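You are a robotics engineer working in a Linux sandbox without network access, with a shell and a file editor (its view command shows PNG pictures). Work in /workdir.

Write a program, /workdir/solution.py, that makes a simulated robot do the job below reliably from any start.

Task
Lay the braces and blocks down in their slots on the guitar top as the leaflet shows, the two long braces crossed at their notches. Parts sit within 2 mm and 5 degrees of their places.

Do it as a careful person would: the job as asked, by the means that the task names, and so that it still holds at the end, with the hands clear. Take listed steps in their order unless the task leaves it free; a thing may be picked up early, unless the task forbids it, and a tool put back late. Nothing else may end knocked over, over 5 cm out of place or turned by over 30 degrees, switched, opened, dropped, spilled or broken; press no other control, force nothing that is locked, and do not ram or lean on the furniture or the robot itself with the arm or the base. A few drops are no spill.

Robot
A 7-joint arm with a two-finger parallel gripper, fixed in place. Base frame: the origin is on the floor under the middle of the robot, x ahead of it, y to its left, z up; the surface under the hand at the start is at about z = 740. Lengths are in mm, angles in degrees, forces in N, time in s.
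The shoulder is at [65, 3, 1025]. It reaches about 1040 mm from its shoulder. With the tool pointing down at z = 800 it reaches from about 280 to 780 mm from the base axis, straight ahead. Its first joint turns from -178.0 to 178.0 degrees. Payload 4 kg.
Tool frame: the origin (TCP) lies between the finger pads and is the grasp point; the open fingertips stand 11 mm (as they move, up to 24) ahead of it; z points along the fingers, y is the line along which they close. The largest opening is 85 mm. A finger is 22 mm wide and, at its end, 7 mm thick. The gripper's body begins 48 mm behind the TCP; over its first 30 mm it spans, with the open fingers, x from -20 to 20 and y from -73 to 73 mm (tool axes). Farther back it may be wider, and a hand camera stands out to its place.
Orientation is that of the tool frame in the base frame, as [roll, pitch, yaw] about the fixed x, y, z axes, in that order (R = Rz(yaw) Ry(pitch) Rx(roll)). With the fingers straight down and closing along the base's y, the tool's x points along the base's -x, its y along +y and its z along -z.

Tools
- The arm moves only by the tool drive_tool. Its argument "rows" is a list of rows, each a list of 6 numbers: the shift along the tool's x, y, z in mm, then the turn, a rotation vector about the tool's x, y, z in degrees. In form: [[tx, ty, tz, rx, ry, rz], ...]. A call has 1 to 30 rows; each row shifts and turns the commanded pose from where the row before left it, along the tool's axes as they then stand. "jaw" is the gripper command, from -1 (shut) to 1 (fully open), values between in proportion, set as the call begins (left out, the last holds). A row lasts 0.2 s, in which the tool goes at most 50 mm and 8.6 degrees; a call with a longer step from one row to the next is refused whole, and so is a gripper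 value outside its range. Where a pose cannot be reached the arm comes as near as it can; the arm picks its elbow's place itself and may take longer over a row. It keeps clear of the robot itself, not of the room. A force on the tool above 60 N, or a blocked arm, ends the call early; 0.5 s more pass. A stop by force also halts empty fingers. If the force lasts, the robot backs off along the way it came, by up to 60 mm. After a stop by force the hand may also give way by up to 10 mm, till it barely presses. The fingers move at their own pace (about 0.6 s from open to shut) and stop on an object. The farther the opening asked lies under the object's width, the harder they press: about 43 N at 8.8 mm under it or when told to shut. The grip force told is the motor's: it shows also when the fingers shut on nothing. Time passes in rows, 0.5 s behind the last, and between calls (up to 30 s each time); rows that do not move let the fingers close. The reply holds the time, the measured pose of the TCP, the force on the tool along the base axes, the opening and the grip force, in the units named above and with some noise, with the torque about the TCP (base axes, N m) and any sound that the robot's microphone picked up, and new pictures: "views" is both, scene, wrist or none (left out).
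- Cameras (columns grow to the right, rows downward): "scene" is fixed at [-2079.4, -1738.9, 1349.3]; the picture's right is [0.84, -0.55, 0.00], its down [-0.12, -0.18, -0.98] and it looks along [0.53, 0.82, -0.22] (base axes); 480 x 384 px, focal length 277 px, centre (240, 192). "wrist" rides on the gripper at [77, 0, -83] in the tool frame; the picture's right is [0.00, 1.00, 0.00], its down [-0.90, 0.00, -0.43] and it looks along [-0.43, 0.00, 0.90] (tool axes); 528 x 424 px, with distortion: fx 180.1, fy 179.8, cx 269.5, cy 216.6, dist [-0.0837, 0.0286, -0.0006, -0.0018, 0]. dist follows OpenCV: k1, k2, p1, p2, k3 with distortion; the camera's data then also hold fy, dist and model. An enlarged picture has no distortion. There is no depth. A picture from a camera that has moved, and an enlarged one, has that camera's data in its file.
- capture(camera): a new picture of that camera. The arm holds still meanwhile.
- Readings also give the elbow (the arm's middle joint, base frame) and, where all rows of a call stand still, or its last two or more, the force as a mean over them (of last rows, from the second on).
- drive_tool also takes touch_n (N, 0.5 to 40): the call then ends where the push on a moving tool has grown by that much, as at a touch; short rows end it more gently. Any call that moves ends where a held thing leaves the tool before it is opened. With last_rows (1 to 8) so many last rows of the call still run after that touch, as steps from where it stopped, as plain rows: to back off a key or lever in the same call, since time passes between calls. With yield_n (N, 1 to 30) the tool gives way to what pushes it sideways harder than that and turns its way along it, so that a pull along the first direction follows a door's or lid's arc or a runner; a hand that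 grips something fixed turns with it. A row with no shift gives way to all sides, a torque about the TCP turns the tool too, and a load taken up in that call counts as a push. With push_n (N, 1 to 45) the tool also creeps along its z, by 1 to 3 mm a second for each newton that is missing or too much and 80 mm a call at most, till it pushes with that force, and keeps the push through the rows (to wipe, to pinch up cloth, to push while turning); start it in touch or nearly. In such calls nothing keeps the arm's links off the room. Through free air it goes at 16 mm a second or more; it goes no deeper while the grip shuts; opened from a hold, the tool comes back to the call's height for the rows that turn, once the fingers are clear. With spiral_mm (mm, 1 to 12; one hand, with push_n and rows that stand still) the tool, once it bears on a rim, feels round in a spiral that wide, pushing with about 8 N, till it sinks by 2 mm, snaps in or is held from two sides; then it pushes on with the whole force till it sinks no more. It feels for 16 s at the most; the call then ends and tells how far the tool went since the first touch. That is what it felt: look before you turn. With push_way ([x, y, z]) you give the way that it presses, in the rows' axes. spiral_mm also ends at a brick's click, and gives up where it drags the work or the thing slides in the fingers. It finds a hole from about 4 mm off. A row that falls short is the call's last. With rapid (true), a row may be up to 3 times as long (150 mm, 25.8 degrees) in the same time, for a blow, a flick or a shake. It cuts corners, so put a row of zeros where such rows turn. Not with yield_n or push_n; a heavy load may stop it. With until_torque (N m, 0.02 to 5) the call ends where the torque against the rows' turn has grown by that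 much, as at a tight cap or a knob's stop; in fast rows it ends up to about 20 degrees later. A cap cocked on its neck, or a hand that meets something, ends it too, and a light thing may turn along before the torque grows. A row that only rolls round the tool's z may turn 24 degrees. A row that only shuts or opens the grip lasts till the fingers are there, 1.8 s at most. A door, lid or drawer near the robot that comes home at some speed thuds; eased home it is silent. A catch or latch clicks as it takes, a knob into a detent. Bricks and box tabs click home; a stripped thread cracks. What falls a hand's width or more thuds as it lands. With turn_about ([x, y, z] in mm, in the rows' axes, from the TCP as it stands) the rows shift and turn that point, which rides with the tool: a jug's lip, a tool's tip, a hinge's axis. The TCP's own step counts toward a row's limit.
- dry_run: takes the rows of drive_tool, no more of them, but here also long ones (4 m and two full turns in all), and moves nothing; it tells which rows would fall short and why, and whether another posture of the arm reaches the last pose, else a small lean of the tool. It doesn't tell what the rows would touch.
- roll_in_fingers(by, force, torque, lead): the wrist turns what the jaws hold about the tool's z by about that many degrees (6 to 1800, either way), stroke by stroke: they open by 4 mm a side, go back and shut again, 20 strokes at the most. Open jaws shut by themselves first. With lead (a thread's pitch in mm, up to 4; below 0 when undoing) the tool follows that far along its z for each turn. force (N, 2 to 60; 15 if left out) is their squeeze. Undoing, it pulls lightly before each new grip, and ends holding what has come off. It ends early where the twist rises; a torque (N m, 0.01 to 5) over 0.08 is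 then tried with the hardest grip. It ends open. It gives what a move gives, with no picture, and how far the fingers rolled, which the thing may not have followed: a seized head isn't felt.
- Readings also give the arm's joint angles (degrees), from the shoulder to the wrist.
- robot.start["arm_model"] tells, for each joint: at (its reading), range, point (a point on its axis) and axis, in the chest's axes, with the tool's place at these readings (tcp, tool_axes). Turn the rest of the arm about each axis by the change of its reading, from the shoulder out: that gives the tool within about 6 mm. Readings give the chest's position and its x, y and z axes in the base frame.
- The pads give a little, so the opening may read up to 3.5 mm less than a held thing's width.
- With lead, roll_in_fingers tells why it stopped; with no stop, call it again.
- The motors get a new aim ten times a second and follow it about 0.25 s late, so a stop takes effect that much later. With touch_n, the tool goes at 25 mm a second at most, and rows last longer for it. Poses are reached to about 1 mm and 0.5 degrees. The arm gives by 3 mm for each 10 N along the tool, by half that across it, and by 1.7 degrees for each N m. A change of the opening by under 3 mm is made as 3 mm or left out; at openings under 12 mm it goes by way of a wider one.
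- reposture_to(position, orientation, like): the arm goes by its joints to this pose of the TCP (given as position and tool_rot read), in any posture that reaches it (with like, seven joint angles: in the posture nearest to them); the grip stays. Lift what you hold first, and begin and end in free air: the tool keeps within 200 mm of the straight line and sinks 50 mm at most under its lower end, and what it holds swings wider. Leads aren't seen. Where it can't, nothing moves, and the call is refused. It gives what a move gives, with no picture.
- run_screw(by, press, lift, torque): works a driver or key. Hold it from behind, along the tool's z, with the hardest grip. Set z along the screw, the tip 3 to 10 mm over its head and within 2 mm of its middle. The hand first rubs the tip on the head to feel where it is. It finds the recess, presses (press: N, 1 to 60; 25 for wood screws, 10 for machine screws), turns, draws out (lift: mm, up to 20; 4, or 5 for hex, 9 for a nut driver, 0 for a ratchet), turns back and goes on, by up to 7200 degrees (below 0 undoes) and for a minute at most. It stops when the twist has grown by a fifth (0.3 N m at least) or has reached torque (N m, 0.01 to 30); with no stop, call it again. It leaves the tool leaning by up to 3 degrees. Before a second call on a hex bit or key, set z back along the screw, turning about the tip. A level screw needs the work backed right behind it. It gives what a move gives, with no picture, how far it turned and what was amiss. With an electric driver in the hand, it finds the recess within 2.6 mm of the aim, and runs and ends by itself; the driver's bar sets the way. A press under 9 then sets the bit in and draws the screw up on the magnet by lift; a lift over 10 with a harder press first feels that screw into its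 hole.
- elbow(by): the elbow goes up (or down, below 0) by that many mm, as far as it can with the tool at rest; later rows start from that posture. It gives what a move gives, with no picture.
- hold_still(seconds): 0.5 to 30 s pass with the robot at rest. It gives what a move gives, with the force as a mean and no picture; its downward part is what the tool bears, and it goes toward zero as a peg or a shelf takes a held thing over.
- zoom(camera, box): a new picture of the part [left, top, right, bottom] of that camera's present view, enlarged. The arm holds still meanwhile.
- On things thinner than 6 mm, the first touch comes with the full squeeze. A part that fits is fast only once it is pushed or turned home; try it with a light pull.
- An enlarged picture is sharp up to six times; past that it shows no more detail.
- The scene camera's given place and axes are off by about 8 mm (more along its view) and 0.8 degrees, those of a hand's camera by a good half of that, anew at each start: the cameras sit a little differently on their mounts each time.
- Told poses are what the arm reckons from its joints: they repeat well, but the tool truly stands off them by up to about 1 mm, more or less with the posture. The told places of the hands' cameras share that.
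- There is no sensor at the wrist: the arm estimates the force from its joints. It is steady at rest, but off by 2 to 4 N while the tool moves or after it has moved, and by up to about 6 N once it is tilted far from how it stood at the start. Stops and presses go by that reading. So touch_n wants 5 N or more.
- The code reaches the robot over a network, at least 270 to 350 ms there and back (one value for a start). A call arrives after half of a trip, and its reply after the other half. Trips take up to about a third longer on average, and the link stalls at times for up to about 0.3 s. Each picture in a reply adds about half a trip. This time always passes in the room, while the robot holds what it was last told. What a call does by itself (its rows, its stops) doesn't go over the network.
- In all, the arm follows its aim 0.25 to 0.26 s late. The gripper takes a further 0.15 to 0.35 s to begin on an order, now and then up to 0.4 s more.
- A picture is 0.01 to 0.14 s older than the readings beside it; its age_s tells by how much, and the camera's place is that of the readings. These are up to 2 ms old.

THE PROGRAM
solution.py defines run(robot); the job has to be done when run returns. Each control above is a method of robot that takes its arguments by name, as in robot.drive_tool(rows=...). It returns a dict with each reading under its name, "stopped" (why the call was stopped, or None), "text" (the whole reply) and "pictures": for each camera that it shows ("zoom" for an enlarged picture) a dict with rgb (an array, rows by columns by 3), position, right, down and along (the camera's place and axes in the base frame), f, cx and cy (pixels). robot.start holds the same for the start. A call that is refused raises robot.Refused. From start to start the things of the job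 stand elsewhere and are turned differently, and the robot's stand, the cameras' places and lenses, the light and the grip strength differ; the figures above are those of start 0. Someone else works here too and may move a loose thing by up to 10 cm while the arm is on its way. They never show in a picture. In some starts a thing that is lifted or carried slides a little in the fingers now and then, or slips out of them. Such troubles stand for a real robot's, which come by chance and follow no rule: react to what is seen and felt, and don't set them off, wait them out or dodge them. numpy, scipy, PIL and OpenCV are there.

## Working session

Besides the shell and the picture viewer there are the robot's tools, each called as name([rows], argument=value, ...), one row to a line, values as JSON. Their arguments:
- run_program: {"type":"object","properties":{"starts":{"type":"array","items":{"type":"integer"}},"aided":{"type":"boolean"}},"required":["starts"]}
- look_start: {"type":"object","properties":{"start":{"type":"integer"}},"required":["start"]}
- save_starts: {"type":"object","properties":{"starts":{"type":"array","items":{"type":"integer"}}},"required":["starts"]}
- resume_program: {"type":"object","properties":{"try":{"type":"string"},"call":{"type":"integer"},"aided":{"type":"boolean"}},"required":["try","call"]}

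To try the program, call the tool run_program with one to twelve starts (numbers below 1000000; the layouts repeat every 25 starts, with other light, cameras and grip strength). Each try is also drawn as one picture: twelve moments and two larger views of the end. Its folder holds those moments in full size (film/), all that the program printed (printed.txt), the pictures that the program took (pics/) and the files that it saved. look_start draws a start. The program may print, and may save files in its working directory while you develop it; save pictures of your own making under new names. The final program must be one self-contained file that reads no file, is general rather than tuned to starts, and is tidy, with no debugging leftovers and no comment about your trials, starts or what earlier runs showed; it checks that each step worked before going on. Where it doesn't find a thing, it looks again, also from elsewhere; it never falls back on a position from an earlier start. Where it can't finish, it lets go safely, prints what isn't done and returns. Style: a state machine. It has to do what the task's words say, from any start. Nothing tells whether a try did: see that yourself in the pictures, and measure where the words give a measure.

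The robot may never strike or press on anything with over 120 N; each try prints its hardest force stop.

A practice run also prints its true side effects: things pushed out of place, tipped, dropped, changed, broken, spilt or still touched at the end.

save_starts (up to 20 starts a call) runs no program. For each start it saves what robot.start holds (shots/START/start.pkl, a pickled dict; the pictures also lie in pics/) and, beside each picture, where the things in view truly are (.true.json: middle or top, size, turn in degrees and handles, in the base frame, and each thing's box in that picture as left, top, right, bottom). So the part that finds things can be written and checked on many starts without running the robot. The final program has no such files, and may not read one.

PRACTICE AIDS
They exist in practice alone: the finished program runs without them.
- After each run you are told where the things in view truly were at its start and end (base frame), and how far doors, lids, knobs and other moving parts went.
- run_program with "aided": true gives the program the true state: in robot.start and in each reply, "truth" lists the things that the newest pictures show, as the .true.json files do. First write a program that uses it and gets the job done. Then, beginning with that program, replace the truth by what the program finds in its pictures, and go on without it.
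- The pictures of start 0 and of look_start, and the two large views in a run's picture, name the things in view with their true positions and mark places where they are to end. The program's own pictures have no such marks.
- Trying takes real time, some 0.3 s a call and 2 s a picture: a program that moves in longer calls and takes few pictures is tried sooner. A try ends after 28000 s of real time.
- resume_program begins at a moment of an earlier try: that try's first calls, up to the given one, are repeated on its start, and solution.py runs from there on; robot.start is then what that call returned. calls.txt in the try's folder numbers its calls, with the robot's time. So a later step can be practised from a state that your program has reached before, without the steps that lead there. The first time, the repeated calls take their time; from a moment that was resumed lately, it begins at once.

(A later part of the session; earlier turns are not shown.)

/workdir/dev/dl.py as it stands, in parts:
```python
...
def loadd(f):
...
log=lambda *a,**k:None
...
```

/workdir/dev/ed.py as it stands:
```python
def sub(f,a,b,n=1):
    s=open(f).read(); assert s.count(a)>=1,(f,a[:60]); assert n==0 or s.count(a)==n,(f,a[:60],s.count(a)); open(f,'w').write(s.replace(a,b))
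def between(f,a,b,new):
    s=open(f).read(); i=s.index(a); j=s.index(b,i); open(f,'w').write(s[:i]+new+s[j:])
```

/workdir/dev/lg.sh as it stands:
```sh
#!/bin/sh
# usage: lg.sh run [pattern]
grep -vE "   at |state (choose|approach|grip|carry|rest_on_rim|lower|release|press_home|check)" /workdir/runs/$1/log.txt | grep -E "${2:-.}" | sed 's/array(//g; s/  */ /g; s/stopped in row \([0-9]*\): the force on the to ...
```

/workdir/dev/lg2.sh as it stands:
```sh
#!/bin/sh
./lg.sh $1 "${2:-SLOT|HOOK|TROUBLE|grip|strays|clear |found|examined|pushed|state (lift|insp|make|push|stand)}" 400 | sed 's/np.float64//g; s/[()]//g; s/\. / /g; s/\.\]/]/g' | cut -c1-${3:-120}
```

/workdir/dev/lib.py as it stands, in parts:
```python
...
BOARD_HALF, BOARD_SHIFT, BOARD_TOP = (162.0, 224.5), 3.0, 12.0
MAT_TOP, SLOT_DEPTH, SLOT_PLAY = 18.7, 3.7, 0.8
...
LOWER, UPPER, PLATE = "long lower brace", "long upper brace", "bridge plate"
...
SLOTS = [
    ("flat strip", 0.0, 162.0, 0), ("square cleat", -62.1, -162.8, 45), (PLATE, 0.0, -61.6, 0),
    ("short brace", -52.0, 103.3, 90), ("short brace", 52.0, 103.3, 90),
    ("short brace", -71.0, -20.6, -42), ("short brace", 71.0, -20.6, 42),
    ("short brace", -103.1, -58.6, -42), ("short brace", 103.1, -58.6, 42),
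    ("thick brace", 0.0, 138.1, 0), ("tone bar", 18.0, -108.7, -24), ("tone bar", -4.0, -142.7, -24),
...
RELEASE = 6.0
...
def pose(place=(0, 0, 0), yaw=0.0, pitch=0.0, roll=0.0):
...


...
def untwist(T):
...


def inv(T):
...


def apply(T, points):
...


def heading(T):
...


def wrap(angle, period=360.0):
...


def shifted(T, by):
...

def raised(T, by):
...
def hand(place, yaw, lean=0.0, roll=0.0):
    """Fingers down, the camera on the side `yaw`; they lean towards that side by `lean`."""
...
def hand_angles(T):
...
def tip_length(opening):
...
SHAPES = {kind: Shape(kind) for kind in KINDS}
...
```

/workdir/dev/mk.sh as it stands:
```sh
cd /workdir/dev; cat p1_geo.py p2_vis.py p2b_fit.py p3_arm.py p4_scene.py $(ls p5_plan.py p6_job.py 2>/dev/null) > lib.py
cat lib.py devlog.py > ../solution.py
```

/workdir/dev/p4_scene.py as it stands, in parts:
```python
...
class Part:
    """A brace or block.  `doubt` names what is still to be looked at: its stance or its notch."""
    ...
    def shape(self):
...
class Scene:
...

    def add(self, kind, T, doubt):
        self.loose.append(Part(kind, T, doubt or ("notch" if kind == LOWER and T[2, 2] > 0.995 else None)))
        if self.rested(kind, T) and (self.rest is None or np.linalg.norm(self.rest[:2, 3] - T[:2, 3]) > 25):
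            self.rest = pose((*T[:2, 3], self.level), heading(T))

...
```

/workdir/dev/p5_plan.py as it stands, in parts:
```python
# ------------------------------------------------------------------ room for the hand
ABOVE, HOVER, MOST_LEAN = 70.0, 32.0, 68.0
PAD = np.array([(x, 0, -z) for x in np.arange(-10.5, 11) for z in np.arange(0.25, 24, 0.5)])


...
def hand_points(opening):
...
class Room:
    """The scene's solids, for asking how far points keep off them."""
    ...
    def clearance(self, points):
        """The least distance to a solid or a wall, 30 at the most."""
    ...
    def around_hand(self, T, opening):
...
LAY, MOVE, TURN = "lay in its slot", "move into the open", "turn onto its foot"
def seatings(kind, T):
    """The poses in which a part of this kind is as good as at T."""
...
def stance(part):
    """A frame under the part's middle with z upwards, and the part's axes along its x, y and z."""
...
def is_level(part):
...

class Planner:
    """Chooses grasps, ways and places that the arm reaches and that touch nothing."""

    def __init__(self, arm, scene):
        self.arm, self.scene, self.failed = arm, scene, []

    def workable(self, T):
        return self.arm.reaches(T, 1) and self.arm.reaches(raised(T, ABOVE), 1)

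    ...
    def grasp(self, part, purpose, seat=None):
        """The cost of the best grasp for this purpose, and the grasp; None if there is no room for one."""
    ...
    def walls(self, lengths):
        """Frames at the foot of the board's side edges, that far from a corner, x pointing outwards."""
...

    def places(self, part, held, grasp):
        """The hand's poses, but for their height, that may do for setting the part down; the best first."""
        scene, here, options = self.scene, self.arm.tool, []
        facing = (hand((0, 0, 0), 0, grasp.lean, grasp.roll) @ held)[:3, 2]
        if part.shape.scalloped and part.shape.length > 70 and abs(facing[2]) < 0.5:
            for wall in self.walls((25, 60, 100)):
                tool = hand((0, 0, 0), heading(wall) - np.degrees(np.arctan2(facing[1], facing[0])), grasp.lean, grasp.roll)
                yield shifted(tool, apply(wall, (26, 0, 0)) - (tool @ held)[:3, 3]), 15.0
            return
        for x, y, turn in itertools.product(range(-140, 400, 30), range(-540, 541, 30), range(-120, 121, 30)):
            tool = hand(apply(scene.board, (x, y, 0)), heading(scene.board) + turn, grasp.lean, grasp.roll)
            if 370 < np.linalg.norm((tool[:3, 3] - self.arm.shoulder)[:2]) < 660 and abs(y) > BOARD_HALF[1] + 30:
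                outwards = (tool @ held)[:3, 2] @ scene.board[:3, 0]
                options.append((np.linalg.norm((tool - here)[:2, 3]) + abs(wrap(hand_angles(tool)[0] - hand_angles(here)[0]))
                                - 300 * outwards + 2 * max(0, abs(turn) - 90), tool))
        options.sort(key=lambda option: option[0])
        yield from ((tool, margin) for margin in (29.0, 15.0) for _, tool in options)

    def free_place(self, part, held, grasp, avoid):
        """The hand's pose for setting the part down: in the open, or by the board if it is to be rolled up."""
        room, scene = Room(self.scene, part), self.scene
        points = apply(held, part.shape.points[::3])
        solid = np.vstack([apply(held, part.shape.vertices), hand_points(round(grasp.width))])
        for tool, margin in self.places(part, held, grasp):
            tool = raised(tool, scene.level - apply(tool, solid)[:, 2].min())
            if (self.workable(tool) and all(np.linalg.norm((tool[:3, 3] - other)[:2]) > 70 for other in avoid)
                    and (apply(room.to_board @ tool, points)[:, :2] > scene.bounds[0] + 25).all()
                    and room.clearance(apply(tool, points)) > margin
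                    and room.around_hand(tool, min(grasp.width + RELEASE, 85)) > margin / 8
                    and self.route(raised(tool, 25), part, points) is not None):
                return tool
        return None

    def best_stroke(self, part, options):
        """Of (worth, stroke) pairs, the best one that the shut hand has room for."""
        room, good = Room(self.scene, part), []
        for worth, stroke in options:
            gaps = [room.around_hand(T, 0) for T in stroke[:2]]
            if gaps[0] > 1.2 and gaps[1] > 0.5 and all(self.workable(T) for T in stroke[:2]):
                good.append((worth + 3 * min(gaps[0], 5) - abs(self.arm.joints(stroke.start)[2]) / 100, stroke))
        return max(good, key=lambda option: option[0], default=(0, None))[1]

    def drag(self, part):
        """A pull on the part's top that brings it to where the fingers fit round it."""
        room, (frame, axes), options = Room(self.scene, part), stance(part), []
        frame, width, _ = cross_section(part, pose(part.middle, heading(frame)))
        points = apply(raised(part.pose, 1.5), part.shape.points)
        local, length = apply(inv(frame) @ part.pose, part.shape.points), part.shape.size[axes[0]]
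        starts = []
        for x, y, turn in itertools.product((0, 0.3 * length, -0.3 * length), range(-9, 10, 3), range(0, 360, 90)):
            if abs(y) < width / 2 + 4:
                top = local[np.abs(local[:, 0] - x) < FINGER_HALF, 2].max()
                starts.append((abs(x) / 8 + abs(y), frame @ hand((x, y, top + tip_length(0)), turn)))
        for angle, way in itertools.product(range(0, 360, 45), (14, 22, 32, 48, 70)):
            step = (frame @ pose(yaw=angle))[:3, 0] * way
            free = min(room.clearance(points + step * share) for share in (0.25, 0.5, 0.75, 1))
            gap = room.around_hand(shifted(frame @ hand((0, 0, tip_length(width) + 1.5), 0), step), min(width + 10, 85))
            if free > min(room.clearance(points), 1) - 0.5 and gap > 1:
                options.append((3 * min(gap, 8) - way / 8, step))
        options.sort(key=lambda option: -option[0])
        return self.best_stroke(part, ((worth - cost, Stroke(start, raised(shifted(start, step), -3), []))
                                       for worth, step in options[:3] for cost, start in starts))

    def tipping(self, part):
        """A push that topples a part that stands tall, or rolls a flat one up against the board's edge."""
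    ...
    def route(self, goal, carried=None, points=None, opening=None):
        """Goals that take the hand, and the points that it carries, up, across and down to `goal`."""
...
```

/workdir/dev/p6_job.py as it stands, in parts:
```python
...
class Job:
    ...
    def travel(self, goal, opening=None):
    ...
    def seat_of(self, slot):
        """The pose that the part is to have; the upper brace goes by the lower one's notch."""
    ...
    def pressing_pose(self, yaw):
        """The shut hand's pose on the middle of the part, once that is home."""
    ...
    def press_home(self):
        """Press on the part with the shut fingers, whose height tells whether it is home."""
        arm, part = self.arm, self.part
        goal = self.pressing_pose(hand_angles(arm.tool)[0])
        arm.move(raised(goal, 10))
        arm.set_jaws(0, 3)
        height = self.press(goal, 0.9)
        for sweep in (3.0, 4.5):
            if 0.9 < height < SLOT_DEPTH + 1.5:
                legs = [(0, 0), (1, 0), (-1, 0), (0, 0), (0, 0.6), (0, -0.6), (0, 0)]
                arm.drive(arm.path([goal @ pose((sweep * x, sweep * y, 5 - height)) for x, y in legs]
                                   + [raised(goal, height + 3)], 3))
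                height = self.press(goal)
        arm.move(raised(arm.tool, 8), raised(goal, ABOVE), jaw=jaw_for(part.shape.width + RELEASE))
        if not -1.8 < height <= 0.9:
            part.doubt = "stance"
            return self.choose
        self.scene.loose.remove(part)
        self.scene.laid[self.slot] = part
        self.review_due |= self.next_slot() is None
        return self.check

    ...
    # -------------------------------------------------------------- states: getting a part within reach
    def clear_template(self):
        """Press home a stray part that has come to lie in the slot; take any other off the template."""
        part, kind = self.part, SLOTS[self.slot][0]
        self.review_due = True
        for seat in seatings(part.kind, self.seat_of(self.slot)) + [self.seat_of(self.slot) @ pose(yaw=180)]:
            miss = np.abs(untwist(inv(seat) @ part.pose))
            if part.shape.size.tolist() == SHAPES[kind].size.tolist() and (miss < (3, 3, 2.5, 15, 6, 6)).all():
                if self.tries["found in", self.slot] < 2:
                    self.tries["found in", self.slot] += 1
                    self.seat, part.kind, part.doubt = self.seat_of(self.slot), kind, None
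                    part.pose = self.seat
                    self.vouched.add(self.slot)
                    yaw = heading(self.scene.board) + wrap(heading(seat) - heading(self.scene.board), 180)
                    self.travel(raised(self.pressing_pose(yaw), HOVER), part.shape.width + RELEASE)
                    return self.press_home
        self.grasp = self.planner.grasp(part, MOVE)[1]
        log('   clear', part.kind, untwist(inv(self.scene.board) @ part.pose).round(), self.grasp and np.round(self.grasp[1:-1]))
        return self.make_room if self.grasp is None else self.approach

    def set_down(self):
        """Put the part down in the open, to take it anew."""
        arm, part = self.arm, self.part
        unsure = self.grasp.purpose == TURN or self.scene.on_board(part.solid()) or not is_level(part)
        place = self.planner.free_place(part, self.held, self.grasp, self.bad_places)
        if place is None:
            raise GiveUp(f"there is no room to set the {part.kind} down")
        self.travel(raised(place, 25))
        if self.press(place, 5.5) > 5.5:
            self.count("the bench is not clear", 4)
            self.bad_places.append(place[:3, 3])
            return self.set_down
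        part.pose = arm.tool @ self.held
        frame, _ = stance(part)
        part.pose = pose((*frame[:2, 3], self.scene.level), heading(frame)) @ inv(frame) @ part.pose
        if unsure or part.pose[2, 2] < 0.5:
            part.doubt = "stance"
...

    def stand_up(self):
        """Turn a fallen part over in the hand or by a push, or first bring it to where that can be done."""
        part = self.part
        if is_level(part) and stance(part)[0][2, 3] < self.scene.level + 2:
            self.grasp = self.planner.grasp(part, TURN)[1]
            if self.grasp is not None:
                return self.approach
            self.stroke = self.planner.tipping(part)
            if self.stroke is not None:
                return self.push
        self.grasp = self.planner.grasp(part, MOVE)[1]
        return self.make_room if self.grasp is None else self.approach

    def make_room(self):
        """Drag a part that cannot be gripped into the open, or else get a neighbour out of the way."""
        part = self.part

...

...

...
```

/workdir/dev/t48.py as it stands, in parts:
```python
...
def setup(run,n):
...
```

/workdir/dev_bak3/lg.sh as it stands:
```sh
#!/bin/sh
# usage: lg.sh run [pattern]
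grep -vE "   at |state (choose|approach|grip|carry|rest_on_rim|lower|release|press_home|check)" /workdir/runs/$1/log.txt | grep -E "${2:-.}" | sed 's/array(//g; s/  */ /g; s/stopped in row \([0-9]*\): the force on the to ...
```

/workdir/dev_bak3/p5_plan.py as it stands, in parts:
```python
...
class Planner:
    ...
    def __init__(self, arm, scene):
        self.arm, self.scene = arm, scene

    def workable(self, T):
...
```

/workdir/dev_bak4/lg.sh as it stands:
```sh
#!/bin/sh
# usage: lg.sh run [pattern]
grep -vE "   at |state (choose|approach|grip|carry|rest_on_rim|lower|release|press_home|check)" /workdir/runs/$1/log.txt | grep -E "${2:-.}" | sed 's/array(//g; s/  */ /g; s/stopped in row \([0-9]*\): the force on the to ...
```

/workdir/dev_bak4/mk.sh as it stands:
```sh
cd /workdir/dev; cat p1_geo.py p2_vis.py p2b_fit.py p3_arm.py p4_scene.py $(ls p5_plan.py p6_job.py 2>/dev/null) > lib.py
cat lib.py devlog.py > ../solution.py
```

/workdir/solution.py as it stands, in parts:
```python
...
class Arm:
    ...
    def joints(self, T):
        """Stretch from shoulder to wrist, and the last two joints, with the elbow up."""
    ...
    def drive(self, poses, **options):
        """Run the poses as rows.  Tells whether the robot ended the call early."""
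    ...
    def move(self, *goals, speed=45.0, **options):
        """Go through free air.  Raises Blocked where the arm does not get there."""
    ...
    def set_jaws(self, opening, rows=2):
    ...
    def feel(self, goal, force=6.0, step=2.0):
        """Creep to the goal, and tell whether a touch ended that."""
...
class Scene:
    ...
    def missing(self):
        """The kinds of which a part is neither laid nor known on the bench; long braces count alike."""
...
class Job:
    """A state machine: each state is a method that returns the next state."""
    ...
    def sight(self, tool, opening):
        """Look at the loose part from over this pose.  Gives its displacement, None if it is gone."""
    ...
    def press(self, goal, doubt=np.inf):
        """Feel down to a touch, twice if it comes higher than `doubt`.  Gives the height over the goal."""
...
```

```bash
cd /workdir/dev && cat > e7.py <<'E'
from ed import *
between('p5_plan.py','    def places(self, part, held, grasp):','    def best_stroke(','''    def rolling_places(self, part):
        """The walls against which the part may be rolled up, each with the loose parts in the way."""
        scene, half, found = self.scene, part.shape.length / 2, []
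        room = Room(scene, *scene.loose)
        for wall in self.walls((25, 60, 100)):
            line = apply(wall, np.linspace((ROLL_FROM, -half, 4), (ROLL_FROM, half, 4), 30))
            tools = [wall @ hand((x, 0, tip_length(0)), turn) for x, turn in ((52, 0), (ROLL_FROM, 90), (ROLL_FROM, -90))]
            if (apply(room.to_board, line)[:, 0].min() > scene.bounds[0, 0] + 28 and room.clearance(line) > 23
                    and all(self.workable(T) and room.around_hand(T, 20) > 3 for T in tools)):
                found.append((wall, [other for other in scene.loose if other is not part and (np.abs(
                    apply(inv(wall) @ other.pose, other.shape.points)[:, :2]) < (ROLL_ROOM, half + 17)).all(1).any()]))
        return sorted(found, key=lambda place: len(place[1]))

    def places(self, part, held, grasp):
        """Poses of the hand, but for their height, for setting the part down; the best first.

        With each go the margins that the part is to keep off other things and off the board's sides."""
        scene, here, options = self.scene, self.arm.tool, []
        lying = Part(part.kind, hand((0, 0, 0), 0, grasp.lean, grasp.roll) @ held)
        if needs_rolling(lying):
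            facing = np.degrees(np.arctan2(lying.pose[1, 2], lying.pose[0, 2]))
            for wall in (wall for wall, in_the_way in self.rolling_places(part) if not in_the_way):
                tool = hand((0, 0, 0), heading(wall) - facing, grasp.lean, grasp.roll)
                yield shifted(tool, apply(wall, (ROLL_FROM, 0, 0)) - Part(part.kind, tool @ held).middle), 12, 0
        for x, y, turn in itertools.product(range(-140, 400, 30), range(-540, 541, 30), range(-120, 121, 30)):
            tool = hand(apply(scene.board, (x, y, 0)), heading(scene.board) + turn, grasp.lean, grasp.roll)
            if 370 < np.linalg.norm((tool[:3, 3] - self.arm.shoulder)[:2]) < 660 and abs(y) > BOARD_HALF[1] + 30:
                outwards = (tool @ held)[:3, 2] @ scene.board[:3, 0]
                options.append((np.linalg.norm((tool - here)[:2, 3]) + abs(wrap(hand_angles(tool)[0] - hand_angles(here)[0]))
                                - 300 * outwards + 2 * max(0, abs(turn) - 90), tool))
        options.sort(key=lambda option: option[0])
        for margins in (29, ROLL_ROOM + 4), (15, ROLL_ROOM + 4), (15, 0), (8, 0):
            yield from ((tool, *margins) for _, tool in options)

    def free_place(self, part, held, grasp, avoid):
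        """The hand's pose for setting the part down: in the open, or by the board if it is to be rolled up."""
        room, scene = Room(self.scene, part), self.scene
        points = apply(held, part.shape.points[::3])
        solid = np.vstack([apply(held, part.shape.vertices), hand_points(round(grasp.width))])
        for tool, margin, off_board in self.places(part, held, grasp):
            local = apply(room.to_board @ tool, points)[:, :2]
            if (local < scene.bounds[0] + 25).any() or np.abs(local[:, 1] - BOARD_SHIFT).min() < BOARD_HALF[1] + off_board:
                continue
            tool = raised(tool, scene.level - apply(tool, solid)[:, 2].min())
            if (self.workable(tool) and all(np.linalg.norm((tool[:3, 3] - other)[:2]) > 70 for other in avoid)
                    and room.clearance(apply(tool, points)) > margin
                    and room.around_hand(tool, min(grasp.width + RELEASE, 85)) > margin / 8
                    and self.route(raised(tool, 25), part, points) is not None):
                return tool
        return None

''')
sub('p5_plan.py','ABOVE, HOVER, MOST_LEAN = 70.0, 32.0, 68.0\n','ABOVE, HOVER, MOST_LEAN = 70.0, 32.0, 68.0\nROLL_FROM, ROLL_ROOM = 26.0, 76.0\n')
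sub('p5_plan.py','''class Planner:''','''def needs_rolling(part):
    """Whether it is one of the longer braces and lies on its side."""
    return part.shape.scalloped and part.shape.length > 70 and abs(part.pose[2, 1]) > 0.95


class Planner:''')
between('p5_plan.py','        for angle, way in itertools.product(range(0, 360, 45)','        options.sort(key=lambda option: -option[0])','''        grips = [frame @ hand((x * length, 0, tip_length(width) + 1.5), 0) for x in (0, 0.33, -0.33)]
        for angle, way in itertools.product(range(0, 360, 45), (14, 22, 32, 48, 70)):
            step = (frame @ pose(yaw=angle))[:3, 0] * way
            free = min(room.clearance(points + step * share) for share in (0.25, 0.5, 0.75, 1))
            on_bench = (apply(room.to_board, points + step)[:, :2] > self.scene.bounds[0] + 5).all()
            if on_bench and free > min(room.clearance(points), 1) - 0.5:
                gap = max(room.around_hand(shifted(T, step), min(width + 10, 85)) - 2 * (T is not grips[0]) for T in grips)
                may_topple = angle % 180 > 0 and local[:, 2].max() > 1.5 * width
                options += [(3 * min(gap, 8) - way / 8 - 14 * may_topple, step)] if gap > 1 else []
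''')
between('p6_job.py','    def stand_up(self):','    def make_room(','''    def stand_up(self):
        """Turn a fallen part over in the hand or by a push, or first make or find room for that."""
        part = self.part
        if is_level(part) and stance(part)[0][2, 3] < self.scene.level + 2:
            self.grasp = self.planner.grasp(part, TURN)[1]
            if self.grasp is not None:
                return self.approach
            self.stroke = self.planner.tipping(part)
            if self.stroke is not None:
                return self.push
            for _, in_the_way in self.planner.rolling_places(part)[:1] if needs_rolling(part) else []:
                self.part = (in_the_way + [part])[0]
        self.grasp = self.planner.grasp(self.part, MOVE)[1]
        return self.make_room if self.grasp is None else self.approach

''')
sub('p6_job.py','''        for sweep in (3.0, 4.5):
            if 0.9 < height < SLOT_DEPTH + 1.5:
                legs = [(0, 0), (1, 0), (-1, 0), (0, 0), (0, 0.6), (0, -0.6), (0, 0)]
''','''        across = 1.0 if part.shape.width > part.shape.height else 0.6
        for sweep in (3.0, 4.5, 6.0):
            if 0.9 < height < SLOT_DEPTH + 1.5:
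                legs = [(0, 0), (1, 0), (-1, 0), (0, 0), (0, across), (0, -across), (0, 0)]
''')
between('p6_job.py','    def clear_template(self):','    def set_down(','''    def clear_template(self):
        """Press home a stray part that has come to lie in the slot; take any other off the template."""
        part, kind, seat = self.part, SLOTS[self.slot][0], self.seat_of(self.slot)
        self.review_due, self.grasp = True, self.planner.grasp(part, MOVE)[1]
        log('   clear', part.kind, untwist(inv(self.scene.board) @ part.pose).round(), self.grasp and np.round(self.grasp[1:-1]))
        misses = np.abs([untwist(inv(T) @ part.pose) for T in seatings(part.kind, seat) + [seat @ pose(yaw=180)]])
        if (part.shape.size == SHAPES[kind].size).all() and (misses < (3.5, 3.5, 4, 20, 8, 6)).all(1).any():
            self.tries["found in", self.slot] += 1
            if self.tries["found in", self.slot] <= (4 if self.grasp is None else 1):
                self.seat, part.kind, part.pose, part.doubt = seat, kind, seat, None
                self.vouched.add(self.slot)
                yaw = heading(self.scene.board) + wrap(heading(seat) - heading(self.scene.board), 180)
                self.travel(raised(self.pressing_pose(yaw), HOVER), part.shape.width + RELEASE)
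                return self.press_home
        return self.make_room if self.grasp is None else self.approach

''')
sub('p4_scene.py','''    def add(self, kind, T, doubt):
''','''    def add(self, kind, T, doubt):
        if T[2, 2] < 0 and not SHAPES[kind].scalloped:
            T = T @ pose((0, 0, SHAPES[kind].height), roll=180)
''')
E
python e7.py; sh mk.sh; cat > t50.py <<'E'
from t48 import *
seen=set()
for f in sorted(glob.glob('../runs/0[2-3]*_start*/d001.pkl'))[::-1]:
    run=f.split('/')[2]; st=int(run.split('start')[1])
    if st in seen: continue
    D,S,a,P=setup(run,1); seen.add(st); S.loose=[p for p in S.loose if p.kind==LOWER or 'block' in p.kind]
    print(st,[[(tuple(int(v) for v in apply(inv(S.board),w[:3,3])[:2]),len(b)) for w,b in P.rolling_places(Part(k,np.eye(4)))][:2] for k in ('tone bar','thick brace',LOWER)])
E
python t50.py;  f() { ./lg.sh $1 . 400 | grep -vE " reg | check " | sed 's/np.float64//g; s/[()]//g; s/\. / /g; s/\.\]/]/g' | cut -c1-110; }; f 030_start24 | sed -n '/HOOK/,$p' | grep -E "HOOK|TROUBLE|clear |examined|push|arc|opening" | head -14;  f 030_start23 | sed -n '/HOOK/,$p' | grep -E "HOOK|TROUBLE|clear |examined|push|arc|opening" | head -14
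```

```text
24 [[], [], []]
23 [[], [], []]
22 [[], [], []]
21 [[], [], []]
20 [[], [], []]
19 [[], [], []]
18 [[], [], []]
17 [[], [], []]
16 [[], [], []]
15 [[], [], []]
13 [[], [], []]
9 [[], [], []]
8 [[], [], []]
7 [[], [], []]
6 [[], [], []]
5 [[], [], []]
4 [[], [], []]
2 [[], [], []]
12 [[], [], []]
11 [[], [], []]
10 [[], [], []]
1 [[], [], []]
0 [[], [], []]
3 [[], [], []]
14 [[], [], []]
 557.6 HOOK 11 hover 
 557.6 TROUBLE hook 
 557.6 opening 0.0 [422 289 869] 
 587.6 state search 
 626.8 clear tone bar [ -3 -135 24 -29 -136 92] [27 15 0 0] 
 657.4 examined ['tone bar', [-0., 1., -0], [ 2., -2., -0]] #55
 681.2 state push 
 703.7 pushed [ 3.93 0.63 -0.3 -0.1 0.5 0.24] None 
 707.1 arc [1.7, -5.5, -0.9] None 
 716.0 examined ['tone bar', [-0., 1., 0], [-2., 4., 0]] #58
 716.0 state push 
 733.9 pushed [ 3.89 0.23 -0.4 -0.1 0.1 0.19] None 
 737.3 arc [1.9, -2.5, -0.1] None 
 752.1 state push 
 950.3 HOOK 10 hover 
 950.3 TROUBLE hook 
 950.3 opening 0.0 [499 297 867] 
 981.5 state search 
1022.1 clear tone bar [ 11 -124 23 -21 -117 115] [25 13 0 0] 
1052.1 examined ['tone bar', [-0., 1., -0], [ 0., -0., -0]] #68
1147.3 examined ['tone bar', [-0., 1., -0], [-0., -0., -0]] #75
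1177.2 examined ['tone bar', [-0., 1., -0], [-0., -0., -0]] #77
1206.5 examined ['tone bar', [-0., 1., -0], [ 0., 0., -0]] #79
1236.5 examined ['tone bar', [-0., 1., -0], [-0., 0., -0]] #81
1266.4 examined ['tone bar', [-0., 1., -0], [ 0., 0., -0]] #83
1296.8 examined ['tone bar', [-0., 1., -0], [-0., -0., -0]] #85
1327.1 examined ['tone bar', [-0., 1., -0], [-0., 0., -0]] #87
1357.1 examined ['tone bar', [-0., 1., -0], [-1., -1., -0]] #89
```

```bash
cd /workdir/dev && f() { ./lg.sh $1 . 400 | grep -vE " reg | check " | sed 's/np.float64//g; s/[()]//g; s/\. / /g; s/\.\]/]/g' | cut -c1-150; }; f 030_start24 | sed -n '/ 681.2 /,$p' | grep -E "touch|TROUBLE|examined|pushed|arc|opening" | head -40; cat hook_roll.py; ls ../runs; python - <<'E'
from dl import *
for n in (55,58,60,62,64):
    D=loadd(f'../runs/030_start24/d{n:03d}.pkl'); S=D['scene']
    print([(untwist(inv(S.board)@p.pose)[:3].round(1),(inv(S.board)@p.pose)[:3,2].round(2)) for p in S.loose if p.kind=='tone bar'])
E
```

```text
 697.4 touch [ 0.32 -0.77 0.04 -0.1 0 -0.36] [-2.3, -1.9, 0.4] 
 703.7 pushed [ 3.93 0.63 -0.3 -0.1 0.5 0.24] None 
 707.1 arc [1.7, -5.5, -0.9] None 
 716.0 examined ['tone bar', [-0., 1., 0], [-2., 4., 0]] #58
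 730.4 touch [-0.36 -0.09 0.03 -0.1 0.1 -0.01] [-0.3, -3.0, 1.3] 
 733.9 pushed [ 3.89 0.23 -0.4 -0.1 0.1 0.19] None 
 737.3 arc [1.9, -2.5, -0.1] None 
 766.9 touch [ 0.18 -0.41 0.09 0.14 0.06 -0.16] [-1.1, -2.4, -1.4] 
 770.5 pushed [ 4.34 -0.08 -1.16 -0.28 0.76 0.54] None 
 773.9 arc [2.8, -6.9, -0.1] None 
 802.6 touch [ 0.14 -0.86 -0.02 0.1 0.06 0.32] [-0.7, -2.7, -1.3] 
 806.4 pushed [ 4.86 -0.74 -0.47 0.09 0.36 0.42] None 
 809.9 arc [2.1, -6.5, 0.3] None 
 838.6 touch [-0.29 0.01 0.12 0.09 -0.07 0.36] [0.1, -0.6, 0.0] 
 842.6 pushed [ 4.6 -0.71 0.1 -0.2 0.63 0.05] None 
 846.1 arc [1.9, -4.6, 6.8] None 
 893.0 examined ['tone bar', [-0., -0., 1], [2., 1., 1]] #68
 925.3 examined ['tone bar', [-0., 0., 1], [2., 1., 0]] #70
 964.1 examined ['tone bar', [-0., -0., 1], [ 0., -1., -0]] #72
 995.4 examined ['tone bar', [-0., -0., 1], [-1., 0., 0]] #74
1027.3 examined ['tone bar', [ 0., -1., -0], [ 6., -5., -3]] #76
1041.8 touch [ 0.25 -0.87 0.16 0.2 0.1 -0.34] [0.3, -3.4, -1.4] 
1045.8 pushed [ 4.02 0.33 -0.2 -0.3 0.2 0.26] None 
1048.1 arc [-0.3, -1.9, 0.1] stopped in row 8: the force on the tool passed its limit at 60 N the readings are from after the stop; the commanded pose
1084.4 touch [ 0.59 -0.02 -0.54 -0.12 -0.1 -0.11] [1.4, 1.0, -0.8] 
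1094.2 examined ['tone bar', [-0., 1., -0], [ 1., 1., -0]] #80
1109.0 touch [-0.12 0.58 -0.14 0.2 0.2 -0.15] [-0.3, -1.1, -0.2] 
1115.1 pushed [ 3.92 -0.58 0.4 -0.1 0.1 0.35] None 
1118.5 arc [2.9, -2.8, -1.5] None 
1127.7 examined ['tone bar', [ 0., -1., 0], [0., 3., 0]] #82
1142.3 touch [-0.44 0.03 0.21 0.2 -0.1 -0.01] [-2.1, -0.8, -0.1] 
1146.0 pushed [ 3.81 0.15 -0.2 0.2 0.8 0.29] None 
1149.5 arc [3.6, -3.1, 0.5] None 

# ---- dev experiment: tip parts over, then let the job deal with them
def _exp(self):
    J=self; arm,S=J.arm,J.scene
    def go(state):
        while state is not None and state!=J.choose:
            log('state',state.__name__); state=state()
    for kind in _KINDS:
      try:
        log('EXP',kind); J.slot=0
        for attempt in range(2):
            opts=[]
            for p in S.loose:
                if p.kind!=kind: continue
                global rights
                keep=rights; rights=lambda *a:True; st=J.planner.tipping(p); rights=keep
                if st: opts.append((abs(arm.joints(st.start)[2]),st,p))
            if opts: break
            c=[(J.planner.grasp(p,MOVE),p) for p in S.loose if p.kind==kind]
            (cost,J.grasp),J.part=min(c,key=lambda o:o[0][0]); go(J.approach)
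        _,J.stroke,J.part=min(opts,key=lambda o:o[0]); m=J.part.middle
        go(J.push)
        if kind=='short brace':
            for _ in range(4):
                J.part=next((p for p in S.loose if p.kind==kind and (p.pose[2,2]<.9 or p.doubt)),None)
                if J.part is None: break
                go(J.examine if J.part.doubt else J.stand_up)
      except Exception as e:
        import traceback; log('EXC',traceback.format_exc()[-300:]); J.held=None; arm.command=arm.tool; arm.move(raised(arm.tool,80),jaw=0.5)
    class L(dict):
        def __contains__(s,k): return k not in _SLOTS or dict.__contains__(s,k)
    S.laid=L()
_KINDS=['short brace','thick brace','tail block',LOWER]
_SLOTS=(9,12,13,14)
_first=[True]
_choose=Job.choose
def _ch(self):
    if _first[0]: _first[0]=False; _exp(self)
    return _choose(self)
_ch.__name__='choose'; Job.choose=_ch
def review(self): pass
Job.review=review
002_start1
004_start17
005_start0
005_start17
005_start18
005_start5
006_start17
007_start17
008_start17
009_start0
009_start1
009_start11
009_start17
009_start19
009_start9
010_start0
011_start0
012_start0
013_start0
014_start1
014_start2
014_start3
014_start4
014_start5
014_start6
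015_start1
015_start10
015_start2
015_start3
015_start7
015_start8
016_start0
016_start2
017_start2
017_start5
018_start2
018_start5
019_start2
019_start5
020_start2
021_start5
022_start5
023_start1
023_start12
023_start13
023_start14
023_start3
023_start6
023_start7
023_start8
024_start3
025_start14
025_start3
026_start0
026_start1
026_start10
026_start11
026_start12
026_start2
026_start4
026_start5
026_start6
026_start7
026_start8
026_start9
027_start5
028_start13
028_start15
028_start16
029_start13
030_start17
030_start18
030_start19
030_start20
030_start21
030_start22
030_start23
030_start24
[(array([-102.3, -250.2,    4. ]), array([ 0., -1., -0.]))]
[(array([-101.1, -222.4,    4. ]), array([ 0.02, -1.  ,  0.  ]))]
[]
[]
[]
```

```bash
cd /workdir/dev && python - <<'E'
from ed import *
sub('p5_plan.py','ROLL_FROM, ROLL_ROOM = 26.0, 76.0','ROLL_FROM, ROLL_ROOM = 31.0, 82.0')
sub('p5_plan.py','((52, 0), (ROLL_FROM, 90)','((ROLL_FROM + 26, 0), (ROLL_FROM, 90)')
E
sh mk.sh; python t50.py | cut -c1-200 | head -30
cat > hook_roll2.py <<'E'

# ---- dev experiment: variants of the roll-up
def _exp(J):
    global rights
    arm,S=J.arm,J.scene; J.slot=0; J.count=lambda *a:1
    kind=_KIND[int(round(S.board[0,3]/50))%len(_KIND)]; log('EXP',kind)
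    def go(state,stop=None):
        while state is not None and state!=J.choose and state!=stop:
            log('state',state.__name__); state=state()
        return state
    def settle():
        while True:
            J.part=next((p for p in S.loose if p.doubt=='stance'),None)
            if J.part is None: break
            go(J.examine)
        if S.missing(): go(J.survey); settle()
    for attempt in range(3):
        opts=[]
        for p in S.loose:
            if p.kind!=kind: continue
            keep=rights; rights=lambda *a:True; st=J.planner.tipping(p); rights=keep
            if st: opts.append((abs(arm.joints(st.start)[2]),st,p))
        if opts: break
        c=[(J.planner.grasp(p,MOVE),p) for p in S.loose if p.kind==kind]
        (cost,J.grasp),J.part=min(c,key=lambda o:o[0][0]); go(J.approach); settle()
    _,J.stroke,J.part=min(opts,key=lambda o:o[0]); go(J.push)
    todo=list(_VARS); last=None
    for it in range(3*len(todo)):
        settle()
        J.part=next((p for p in S.loose if p.kind==kind and p.pose[2,2]<.9),None)
        if J.part is None:
            J.part=part=min((p for p in S.loose if p.kind==kind),key=lambda p:np.linalg.norm(p.middle-last))
            out=np.sign(apply(inv(S.board),part.middle)[1]); w,h=part.shape.size[1:]
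            F=pose(part.pose[:3,3],heading(part.pose)+90); F=F if out*(F[:3,0]@S.board[:3,1])>0 else F@pose(yaw=180)
            T=min((F@hand((w/2-3+11,0,h+tip_length(0)),t) for t in (0,180)),key=lambda T:abs(arm.joints(T)[2]))
            J.travel(raised(T,25)); arm.set_jaws(0,3); hh=J.press(T)
            arm.drive([shifted(raised(T,hh-1),F[:3,:3]@(h*np.sin(a)+3-3*np.cos(a),0,3*np.sin(a)+h*np.cos(a)-h)) for a in np.radians(np.arange(0,50,6))])
            arm.move(raised(arm.tool,8),raised(arm.tool,ABOVE)); log('RESET'); go(J.examine); continue
        last=J.part.middle
        if not todo: break
        if go(J.stand_up,J.push)!=J.push: continue
        if not len(J.stroke.arc): go(J.push); continue
        v=todo.pop(0); part=J.part; h,w=part.shape.size[1:]
        ch=J.sight(J.stroke.start,60)
        if ch is None: continue
        start,end=ch@J.stroke.start,ch@J.stroke.end
        arm.move(raised(start,45),jaw=-1); arm.set_jaws(0,3); arm.move(raised(start,25))
        hh=J.press(start,2.5); end=raised(end,hh+3-v['under']); way=(end-start)[:3,3]*(1,1,0); way/=np.linalg.norm(way)
        arm.move(raised(start,end[2,3]-start[2,3])); t=arm.feel(shifted(end,way*10),8,2)
        log('   pushed',t,untwist(inv(end)@arm.tool).round(2)[:3],arm.reply['force'])
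        T=raised(arm.command,end[2,3]-arm.command[2,3]); c=h-v['under']
        if 'force' in v:
            n=v['rows']; arm.drive([raised(T,(w-c+v['dz'])*(i+1)/n) for i in range(n)],push_n=v['force'],push_way=(way@T[:3,:3]).round(3).tolist())
        else:
            arm.drive([shifted(T,-way*((h-c)*np.sin(a)+w*(np.cos(a)-1)-v['pre'])+(0,0,(w+v['dz'])*np.sin(a)+c*(np.cos(a)-1))) for a in np.radians(np.arange(0,v['to']+1,5))],touch_n=30)
        log('   arc',untwist(inv(T)@arm.tool).round(1)[:3],arm.reply['force'],arm.reply['stopped'])
        arm.command=arm.tool; arm.move(raised(arm.tool,8),raised(arm.tool,ABOVE))
        part.pose=shifted(part.pose,(end-start)[:3,3]*(.6,.6,0)); last=part.middle; go(J.examine)
        p=min((p for p in S.loose if p.kind==kind),key=lambda p:np.linalg.norm(p.middle-last),default=part)
        log('RESULT',v,p.pose[2,:3].round(1),(p.pose[:3,2]@way).round(1),apply(inv(S.board),p.middle).round(1))
def _ch(self):
    _exp(self)
_ch.__name__='choose'; Job.choose=_ch
E
(cat hook_roll2.py; cat <<'E'
_KIND=['tone bar']
_VARS=[dict(under=3,pre=1.2,dz=-2.5,to=90),dict(under=3,pre=1.2,dz=-0.5,to=80),dict(under=3,force=8,rows=16,dz=0),dict(under=5,pre=1.2,dz=-1.5,to=80)]*2
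E
) >> ../solution.py
```

```text
24 [[((136, -221), 1), ((102, 227), 1)], [((136, -221), 1), ((101, -221), 1)], [((136, -221), 1), ((101, -221), 1)]]
23 [[((137, -221), 1), ((102, 227), 1)], [((137, -221), 1), ((102, 227), 1)], [((102, 227), 1), ((102, -221), 1)]]
22 [[((137, 227), 1), ((137, -221), 1)], [((137, 227), 1), ((137, -221), 1)], [((137, 227), 1), ((102, 227), 1)]]
21 [[((137, 227), 1), ((137, -221), 1)], [((137, 227), 1), ((137, -221), 1)], [((137, 227), 1), ((101, 227), 1)]]
20 [[((-102, 227), 1), ((-102, -221), 1)], [((62, 227), 1), ((-61, 227), 1)], [((62, 227), 1)]]
19 [[((137, -221), 1), ((102, 227), 1)], [((137, -221), 1), ((102, 227), 1)], [((137, -221), 1), ((102, -221), 1)]]
18 [[((137, 227), 1), ((137, -221), 1)], [((137, -221), 1), ((101, 227), 1)], [((137, -221), 1), ((101, -221), 1)]]
17 [[((136, 227), 1), ((136, -221), 1)], [((136, 227), 1), ((136, -221), 1)], [((136, -221), 1), ((102, -221), 1)]]
16 [[((136, 227), 1), ((102, 227), 1)], [((102, 227), 1), ((61, 227), 1)], [((136, -221), 3), ((101, -221), 3)]]
15 [[((137, -221), 1), ((102, 227), 1)], [((137, -221), 1), ((61, 227), 1)], [((137, -221), 2), ((102, -221), 2)]]
13 [[((137, 227), 1), ((137, -221), 1)], [((137, 227), 1), ((137, -221), 1)], [((137, 227), 1), ((137, -221), 1)]]
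9 [[((-101, -221), 1), ((62, 227), 1)], [((62, 227), 1), ((-61, -221), 1)], [((62, 227), 1)]]
8 [[((-102, 227), 1), ((-102, -221), 1)], [((62, 227), 1), ((-62, 227), 1)], [((62, 227), 1)]]
7 [[((136, -221), 0), ((137, 227), 1)], [((137, 227), 1), ((102, 227), 1)], [((137, 227), 1), ((102, 227), 1)]]
6 [[((101, 227), 1), ((-102, 227), 1)], [((101, 227), 1), ((61, 227), 1)], [((101, 227), 1), ((61, 227), 1)]]
5 [[((136, -221), 0), ((102, -221), 0)], [((137, 227), 1), ((102, 227), 1)], [((137, 227), 1), ((102, 227), 1)]]
4 [[((-101, 227), 1), ((-101, -221), 1)], [((62, 227), 1), ((-61, 227), 1)], []]
2 [[((137, 227), 1), ((137, -221), 1)], [((137, 227), 1), ((101, 227), 1)], [((137, 227), 1), ((101, 227), 1)]]
12 [[((-102, -221), 0), ((102, 227), 1)], [((102, 227), 1), ((62, 227), 1)], [((62, 227), 1)]]
11 [[((102, 227), 1), ((-101, 227), 1)], [((102, 227), 1), ((62, 227), 1)], [((102, 227), 1), ((62, 227), 1)]]
10 [[((137, 227), 1), ((102, 227), 1)], [((137, 227), 1), ((102, 227), 1)], [((62, 227), 1)]]
1 [[((136, 227), 1), ((137, -221), 1)], [((136, 227), 1), ((101, 227), 1)], [((136, 227), 1), ((101, 227), 1)]]
0 [[((137, 227), 1), ((137, -221), 1)], [((137, 227), 1), ((137, -221), 1)], [((137, 227), 1), ((137, -221), 1)]]
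3 [[((137, -221), 1), ((102, 227), 1)], [((137, -221), 1), ((102, -221), 1)], [((137, -221), 1), ((102, -221), 1)]]
14 [[((137, 227), 1), ((102, 227), 1)], [((137, 227), 1), ((102, 227), 1)], [((137, 227), 1), ((102, 227), 1)]]
```

run_program(starts=[24,5])

```text
start 24: the program ran to its end; ended at 638 s after 335 calls; force stops 0; side effects: none; picture: runs/031_start24/film.png
truly, at the start (base frame, mm): long lower brace middle [177.0, 602.0, 748.0], turned 43.0 degrees; long upper brace middle [539.0, 169.0, 748.0], turned 51.0 degrees; thick brace middle [184.0, 681.0, 749.0], turned 44.0 degrees; tone bar middle [596.0, 12.0, 747.0], turned 90.0 degrees; tone bar middle [702.0, 412.0, 747.0], turned -30.0 degrees; short brace middle [570.0, 79.0, 745.0], turned 43.0 degrees; short brace middle [610.0, 176.0, 745.0], turned 49.0 degrees; short brace middle [730.0, 307.0, 745.0], turned 24.0 degrees; neck block middle [718.0, 119.0, 760.0], turned 166.0 degrees; tail block middle [623.0, 133.0, 760.0], turned 29.0 degrees; square cleat middle [728.0, 45.0, 743.0], turned -18.0 degrees
truly, at the end (base frame, mm): long lower brace middle [177.0, 602.0, 748.0], turned 43.0 degrees; long upper brace middle [553.0, 173.0, 748.0], turned 45.0 degrees; thick brace middle [184.0, 681.0, 749.0], turned 44.0 degrees; tone bar middle [613.0, 12.0, 744.0], turned 90.0 degrees; short brace middle [570.0, 79.0, 745.0], turned 43.0 degrees; short brace middle [610.0, 176.0, 745.0], turned 49.0 degrees; neck block middle [718.0, 119.0, 760.0], turned 166.0 degrees; tail block middle [623.0, 133.0, 760.0], turned 29.0 degrees; square cleat middle [728.0, 45.0, 743.0], turned -18.0 degrees

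start 5: the program crashed; ended at 108 s after 47 calls; force stops 0; side effects: none; picture: runs/031_start5/film.png
truly, at the start (base frame, mm): long lower brace middle [295.0, 556.0, 748.0], turned -144.0 degrees; long upper brace middle [615.0, 86.0, 748.0], turned 39.0 degrees; thick brace middle [231.0, 563.0, 749.0], turned 47.0 degrees; tone bar middle [681.0, -71.0, 747.0], turned 155.0 degrees; tone bar middle [857.0, 253.0, 747.0], turned 92.0 degrees; short brace middle [476.0, 23.0, 745.0], turned 60.0 degrees; short brace middle [671.0, 219.0, 745.0], turned 35.0 degrees; neck block middle [856.0, 27.0, 760.0], turned -19.0 degrees; tail block middle [781.0, 17.0, 760.0], turned 133.0 degrees; square cleat middle [682.0, 17.0, 743.0], turned 27.0 degrees; bracing leaflet middle [637.0, 501.0, 873.0], turned -41.0 degrees
truly, at the end (base frame, mm): long lower brace middle [295.0, 556.0, 748.0], turned -144.0 degrees; long upper brace middle [615.0, 86.0, 748.0], turned 39.0 degrees; thick brace middle [231.0, 563.0, 749.0], turned 47.0 degrees; tone bar middle [618.0, -42.0, 747.0], turned 155.0 degrees; tone bar middle [857.0, 253.0, 747.0], turned 92.0 degrees; short brace middle [476.0, 23.0, 745.0], turned 60.0 degrees; short brace middle [671.0, 219.0, 745.0], turned 35.0 degrees; short brace middle [725.0, 110.0, 745.0], turned 28.0 degrees; neck block middle [856.0, 27.0, 760.0], turned -19.0 degrees; tail block middle [781.0, 17.0, 760.0], turned 133.0 degrees; square cleat middle [682.0, 17.0, 743.0], turned 27.0 degrees
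Traceback (most recent call last):
  File "solution.py", line 2085, in run
    J.run()
    ~~~~~^^
  File "solution.py", line 1415, in run
    state = state()
  File "solution.py", line 2147, in _ch
    _exp(self)
    ~~~~^^^^^^
  File "solution.py", line 2117, in _exp
    J.part=part=min((p for p in S.loose if p.kind==kind),key=lambda p:np.linalg.norm(p.middle-last))
                ~~~^^^^^^^^^^^^^^^^^^^^^^^^^^^^^^^^^^^^^^^^^^^^^^^^^^^^^^^^^^^^^^^^^^^^^^^^^^^^^^^^^
  File "solution.py", line 2117, in <lambda>
    J.part=part=min((p for p in S.loose if p.kind==kind),key=lambda p:np.linalg.norm(p.middle-last))
                                                                                     ~~~~~~~~^~~~~
TypeError: unsupported operand type(s) for -: 'float' and 'NoneType'
```

```bash
cd /workdir/dev && cat > f.sh <<'E'
#!/bin/sh
./lg.sh $1 . 500 | grep -vE " reg | check " | sed 's/np.float64//g; s/[()]//g; s/\. / /g; s/\.\]/]/g' | grep -E "${2:-.}" | cut -c1-${3:-120}
E
chmod +x f.sh; ./f.sh 031_start5 | tail -12; ./f.sh 031_start24 | sed -n '/EXP/,$p' | head -50
```

```text
 10.3 state calibrate 
 41.8 level 739.6276945933344 [ 1 -5.32 3.77 -0.42 -0.26 -0.24] 
 41.8 state survey 
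 64.4 found 16 [] #1
 64.4 EXP tone bar 
 64.4 state push 
 82.8 look [-0.09 -0.25 -0.11] 0.96 #2
 92.0 touch [ 0.57 0.09 0.06 0.1 -0.1 0.04] [0.0, -1.2, 3.1] 
 95.1 pushed [ 0.67 0.73 -0.7 -0 -0.1 -0.46] None 
 97.8 arc [0.3, 0.6, -0.1] None 
 99.6 state examine 
 106.9 examined ['tone bar', [0., 0., 1], [-61., 32., -0]] #3
 64.3 EXP tone bar 
 64.3 state push 
 82.8 look [ 0.44 0.03 -0.21] 0.97 #2
 92.0 touch [ 0.08 0.27 -0.43 0.2 -0 -0.09] [0.2, -1.1, 1.1] 
 95.2 pushed [ 0.38 0.2 0.5 -0.1 0.1 0.31] None 
 97.9 arc [-1.0, -0.6, -0.9] None 
 99.7 state examine 
 107.0 examined ['tone bar', [-0., 1., -0], [12., -0., -3]] #3
 107.0 state stand_up 
 111.2 look [-0.47 0.46 -0 ] 1.0 #4
 118.5 down [ 0.13 -0.5 -0.14 -0.3 -0 0.04] None 
 120.3 grip 8.7 28.6 [-0.5, -0.1, 1.0] 
 120.3 state set_down 
 127.1 touch [ 0.37 0.26 0.2 0.1 -0 -0.15] [-2.3, -1.5, 0.4] 
 131.9 state stand_up 
 133.2 look [-0 0.01 -0.12] 1.0 #5
 140.2 down [-0.61 0.31 0.7 0.1 -0 -0.12] None 
 142.1 grip 8.7 28.8 [-0.6, -1.8, 0.9] 
 142.1 state set_down 
 148.8 touch [0.54 0.59 0.1 0.1 0 0.35] [0.5, -1.1, -3.1] 
 153.6 state stand_up 
 155.0 look [-0.18 1.17 -0.08] 1.0 #6
 162.2 down [ 0.14 -0.13 0.33 0.1 -0.1 -0.08] None 
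 164.0 grip 8.7 29.1 [-0.8, -1.0, -0.5] 
 164.0 state set_down 
 170.9 touch [ 0.56 0.45 0.25 -0.3 -0.1 0.35] [-0.1, -2.9, -0.7] 
 175.5 state stand_up 
 176.8 look [-0.48 -0.08 -0.13] 1.0 #7
 183.9 down [-0.72 0.22 -0.51 0 -0.1 0.27] None 
 186.0 grip 8.7 29.0 [0.4, -1.8, 4.2] 
 186.0 state set_down 
 192.8 touch [ 0.2 -0.34 0.2 -0.1 0 -0.05] [-0.9, -1.5, 1.0] 
 197.4 state stand_up 
 198.7 look [-0.08 0.43 -0.11] 1.0 #8
 205.8 down [ 0.51 -0.32 0.31 -0.1 0 -0.11] None 
 207.6 grip 9.2 28.5 [-0.7, -2.2, -1.5] 
 207.6 state set_down 
 214.0 touch [-0.13 0.17 -0.1 0 0.1 -0.15] [-0.8, -1.9, 0.5] 
 218.8 state stand_up 
 220.7 look [ 0.48 -0.34 0.03] 1.0 #9
 227.8 down [ 0.14 0.35 0.21 -0 0.1 0.03] None 
 229.6 grip 8.7 28.8 [-2.1, -2.1, -3.2] 
 229.6 state set_down 
 236.6 touch [ 0.24 0.08 1.21 -0.1 -0.3 -0.05] [-0.8, 0.7, -0.5] 
 241.3 state stand_up 
 243.1 look [-0.27 -0.08 -0.09] 1.0 #10
 250.3 down [ 0.05 -0.5 0.14 -0.1 -0.3 -0.09] None 
 252.2 grip 8.7 28.9 [1.3, -2.8, 0.3] 
 252.2 state set_down 
 258.9 touch [ 0.35 0.34 1.11 0.1 -0.2 -0.05] [0.1, -3.4, -0.3] 
```

```bash
cd /workdir/dev && cat > e8.py <<'E'
from ed import *
sub('p5_plan.py','self.walls((25, 60, 100)):\n            line','self.walls((25, 60, 100, 135)):\n            line')
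sub('p5_plan.py','''                found.append((wall, [other for other in scene.loose if other is not part and (np.abs(
                    apply(inv(wall) @ other.pose, other.shape.points)[:, :2]) < (ROLL_ROOM, half + 17)).all(1).any()]))
''','''                zone = wall @ np.diag([ROLL_ROOM, half + 17, 1000, 1])
                found.append((zone, [p for p in scene.loose if p is not part and within(zone, apply(p.pose, p.shape.points))]))
''')
sub('p5_plan.py','"""The walls against which the part may be rolled up, each with the loose parts in the way."""','"""The zones by the board in which the part may be rolled up, each with the loose parts in the way."""')
sub('p5_plan.py','''def needs_rolling(part):''','''def within(zone, points):
    """Whether any of the points lies in the box whose half axes are those of the frame `zone`."""
    return (np.abs(apply(inv(zone), points)) < 1).all(1).any()


def needs_rolling(part):''')
between('p5_plan.py','        """Poses of the hand, but for their height','        scene, here, options','        """The hand\'s poses, but for their height, for setting the part down, with margins; the best first."""\n')
sub('p5_plan.py','''            for wall in (wall for wall, in_the_way in self.rolling_places(part) if not in_the_way):
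                tool = hand((0, 0, 0), heading(wall) - facing, grasp.lean, grasp.roll)
                yield shifted(tool, apply(wall, (ROLL_FROM, 0, 0)) - Part(part.kind, tool @ held).middle), 12, 0
''','''            for zone in (zone for zone, in_the_way in self.rolling_places(part) if not in_the_way):
                tool = hand((0, 0, 0), heading(zone) - facing, grasp.lean, grasp.roll)
                yield shifted(tool, apply(zone, (ROLL_FROM / ROLL_ROOM, 0, 0)) - Part(part.kind, tool @ held).middle), 12
''')
sub('p5_plan.py','''        for margins in (29, ROLL_ROOM + 4), (15, ROLL_ROOM + 4), (15, 0), (8, 0):
            yield from ((tool, *margins) for _, tool in options)
''','''        for margin, (_, tool) in itertools.product((29, 15, 8), options):
            if self.kept_free is None or not within(self.kept_free, apply(tool @ held, part.shape.points[::3])):
                yield tool, margin
''')
between('p5_plan.py','        for tool, margin, off_board in','            tool = raised(tool, scene.level','        for tool, margin in self.places(part, held, grasp):\n')
sub('p5_plan.py','''                    and room.clearance(apply(tool, points)) > margin
''','''                    and (apply(room.to_board @ tool, points)[:, :2] > scene.bounds[0] + 25).all()
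                    and room.clearance(apply(tool, points)) > margin
''')
sub('p5_plan.py','self.arm, self.scene, self.failed = arm, scene, []','self.arm, self.scene = arm, scene\n        self.failed, self.kept_free = [], None')
sub('p6_job.py','''            for _, in_the_way in self.planner.rolling_places(part)[:1] if needs_rolling(part) else []:
                self.part = (in_the_way + [part])[0]
''','''            places = self.planner.rolling_places(part) if needs_rolling(part) else []
            if places and places[0][1]:
                self.planner.kept_free, (self.part, *_) = places[0]
''')
s=open('hook_roll2.py').read()
a=s.index('    for attempt in range(3):'); b=s.index('    todo=list')
s=s[:a]+'''    for attempt in range(6):
        settle()
        if any(p.kind==kind and p.pose[2,2]<.9 for p in S.loose): break
        opts=[]
        for p in S.loose:
            if p.kind!=kind: continue
            keep=rights; rights=lambda *a:True; st=J.planner.tipping(p); rights=keep
            if st: opts.append((abs(arm.joints(st.start)[2]),st,p))
        if opts:
            _,J.stroke,J.part=min(opts,key=lambda o:o[0]); go(J.push); continue
        c=[(J.planner.grasp(p,MOVE),p) for p in S.loose if p.kind==kind]
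        (cost,J.grasp),J.part=min(c,key=lambda o:o[0][0]); go(J.approach)
'''+s[b:]
open('hook_roll2.py','w').write(s)
E
python e8.py; sh mk.sh; python t50.py | cut -c1-100 | head -3; cat > vars.txt <<'E'
_KIND=['tone bar']
_VARS=[dict(under=3,pre=1.2,dz=-2.5,to=90),dict(under=3,pre=1.2,dz=-0.5,to=80),dict(under=3,force=8,rows=16,dz=0),dict(under=5,pre=1.2,dz=-1.5,to=80)]*2
E
cat hook_roll2.py vars.txt >> ../solution.py
```

```text
5 [[((102, -221), 0), ((137, 227), 1)], [((137, 227), 1), ((102, 227), 1)], [((137, 227), 1), ((102,
24 [[((137, -221), 1), ((101, 227), 1)], [((137, -221), 1), ((102, -221), 1)], [((137, -221), 1), ((
23 [[((137, -221), 1), ((102, 227), 1)], [((137, -221), 1), ((102, 227), 1)], [((102, 227), 1), ((10
```

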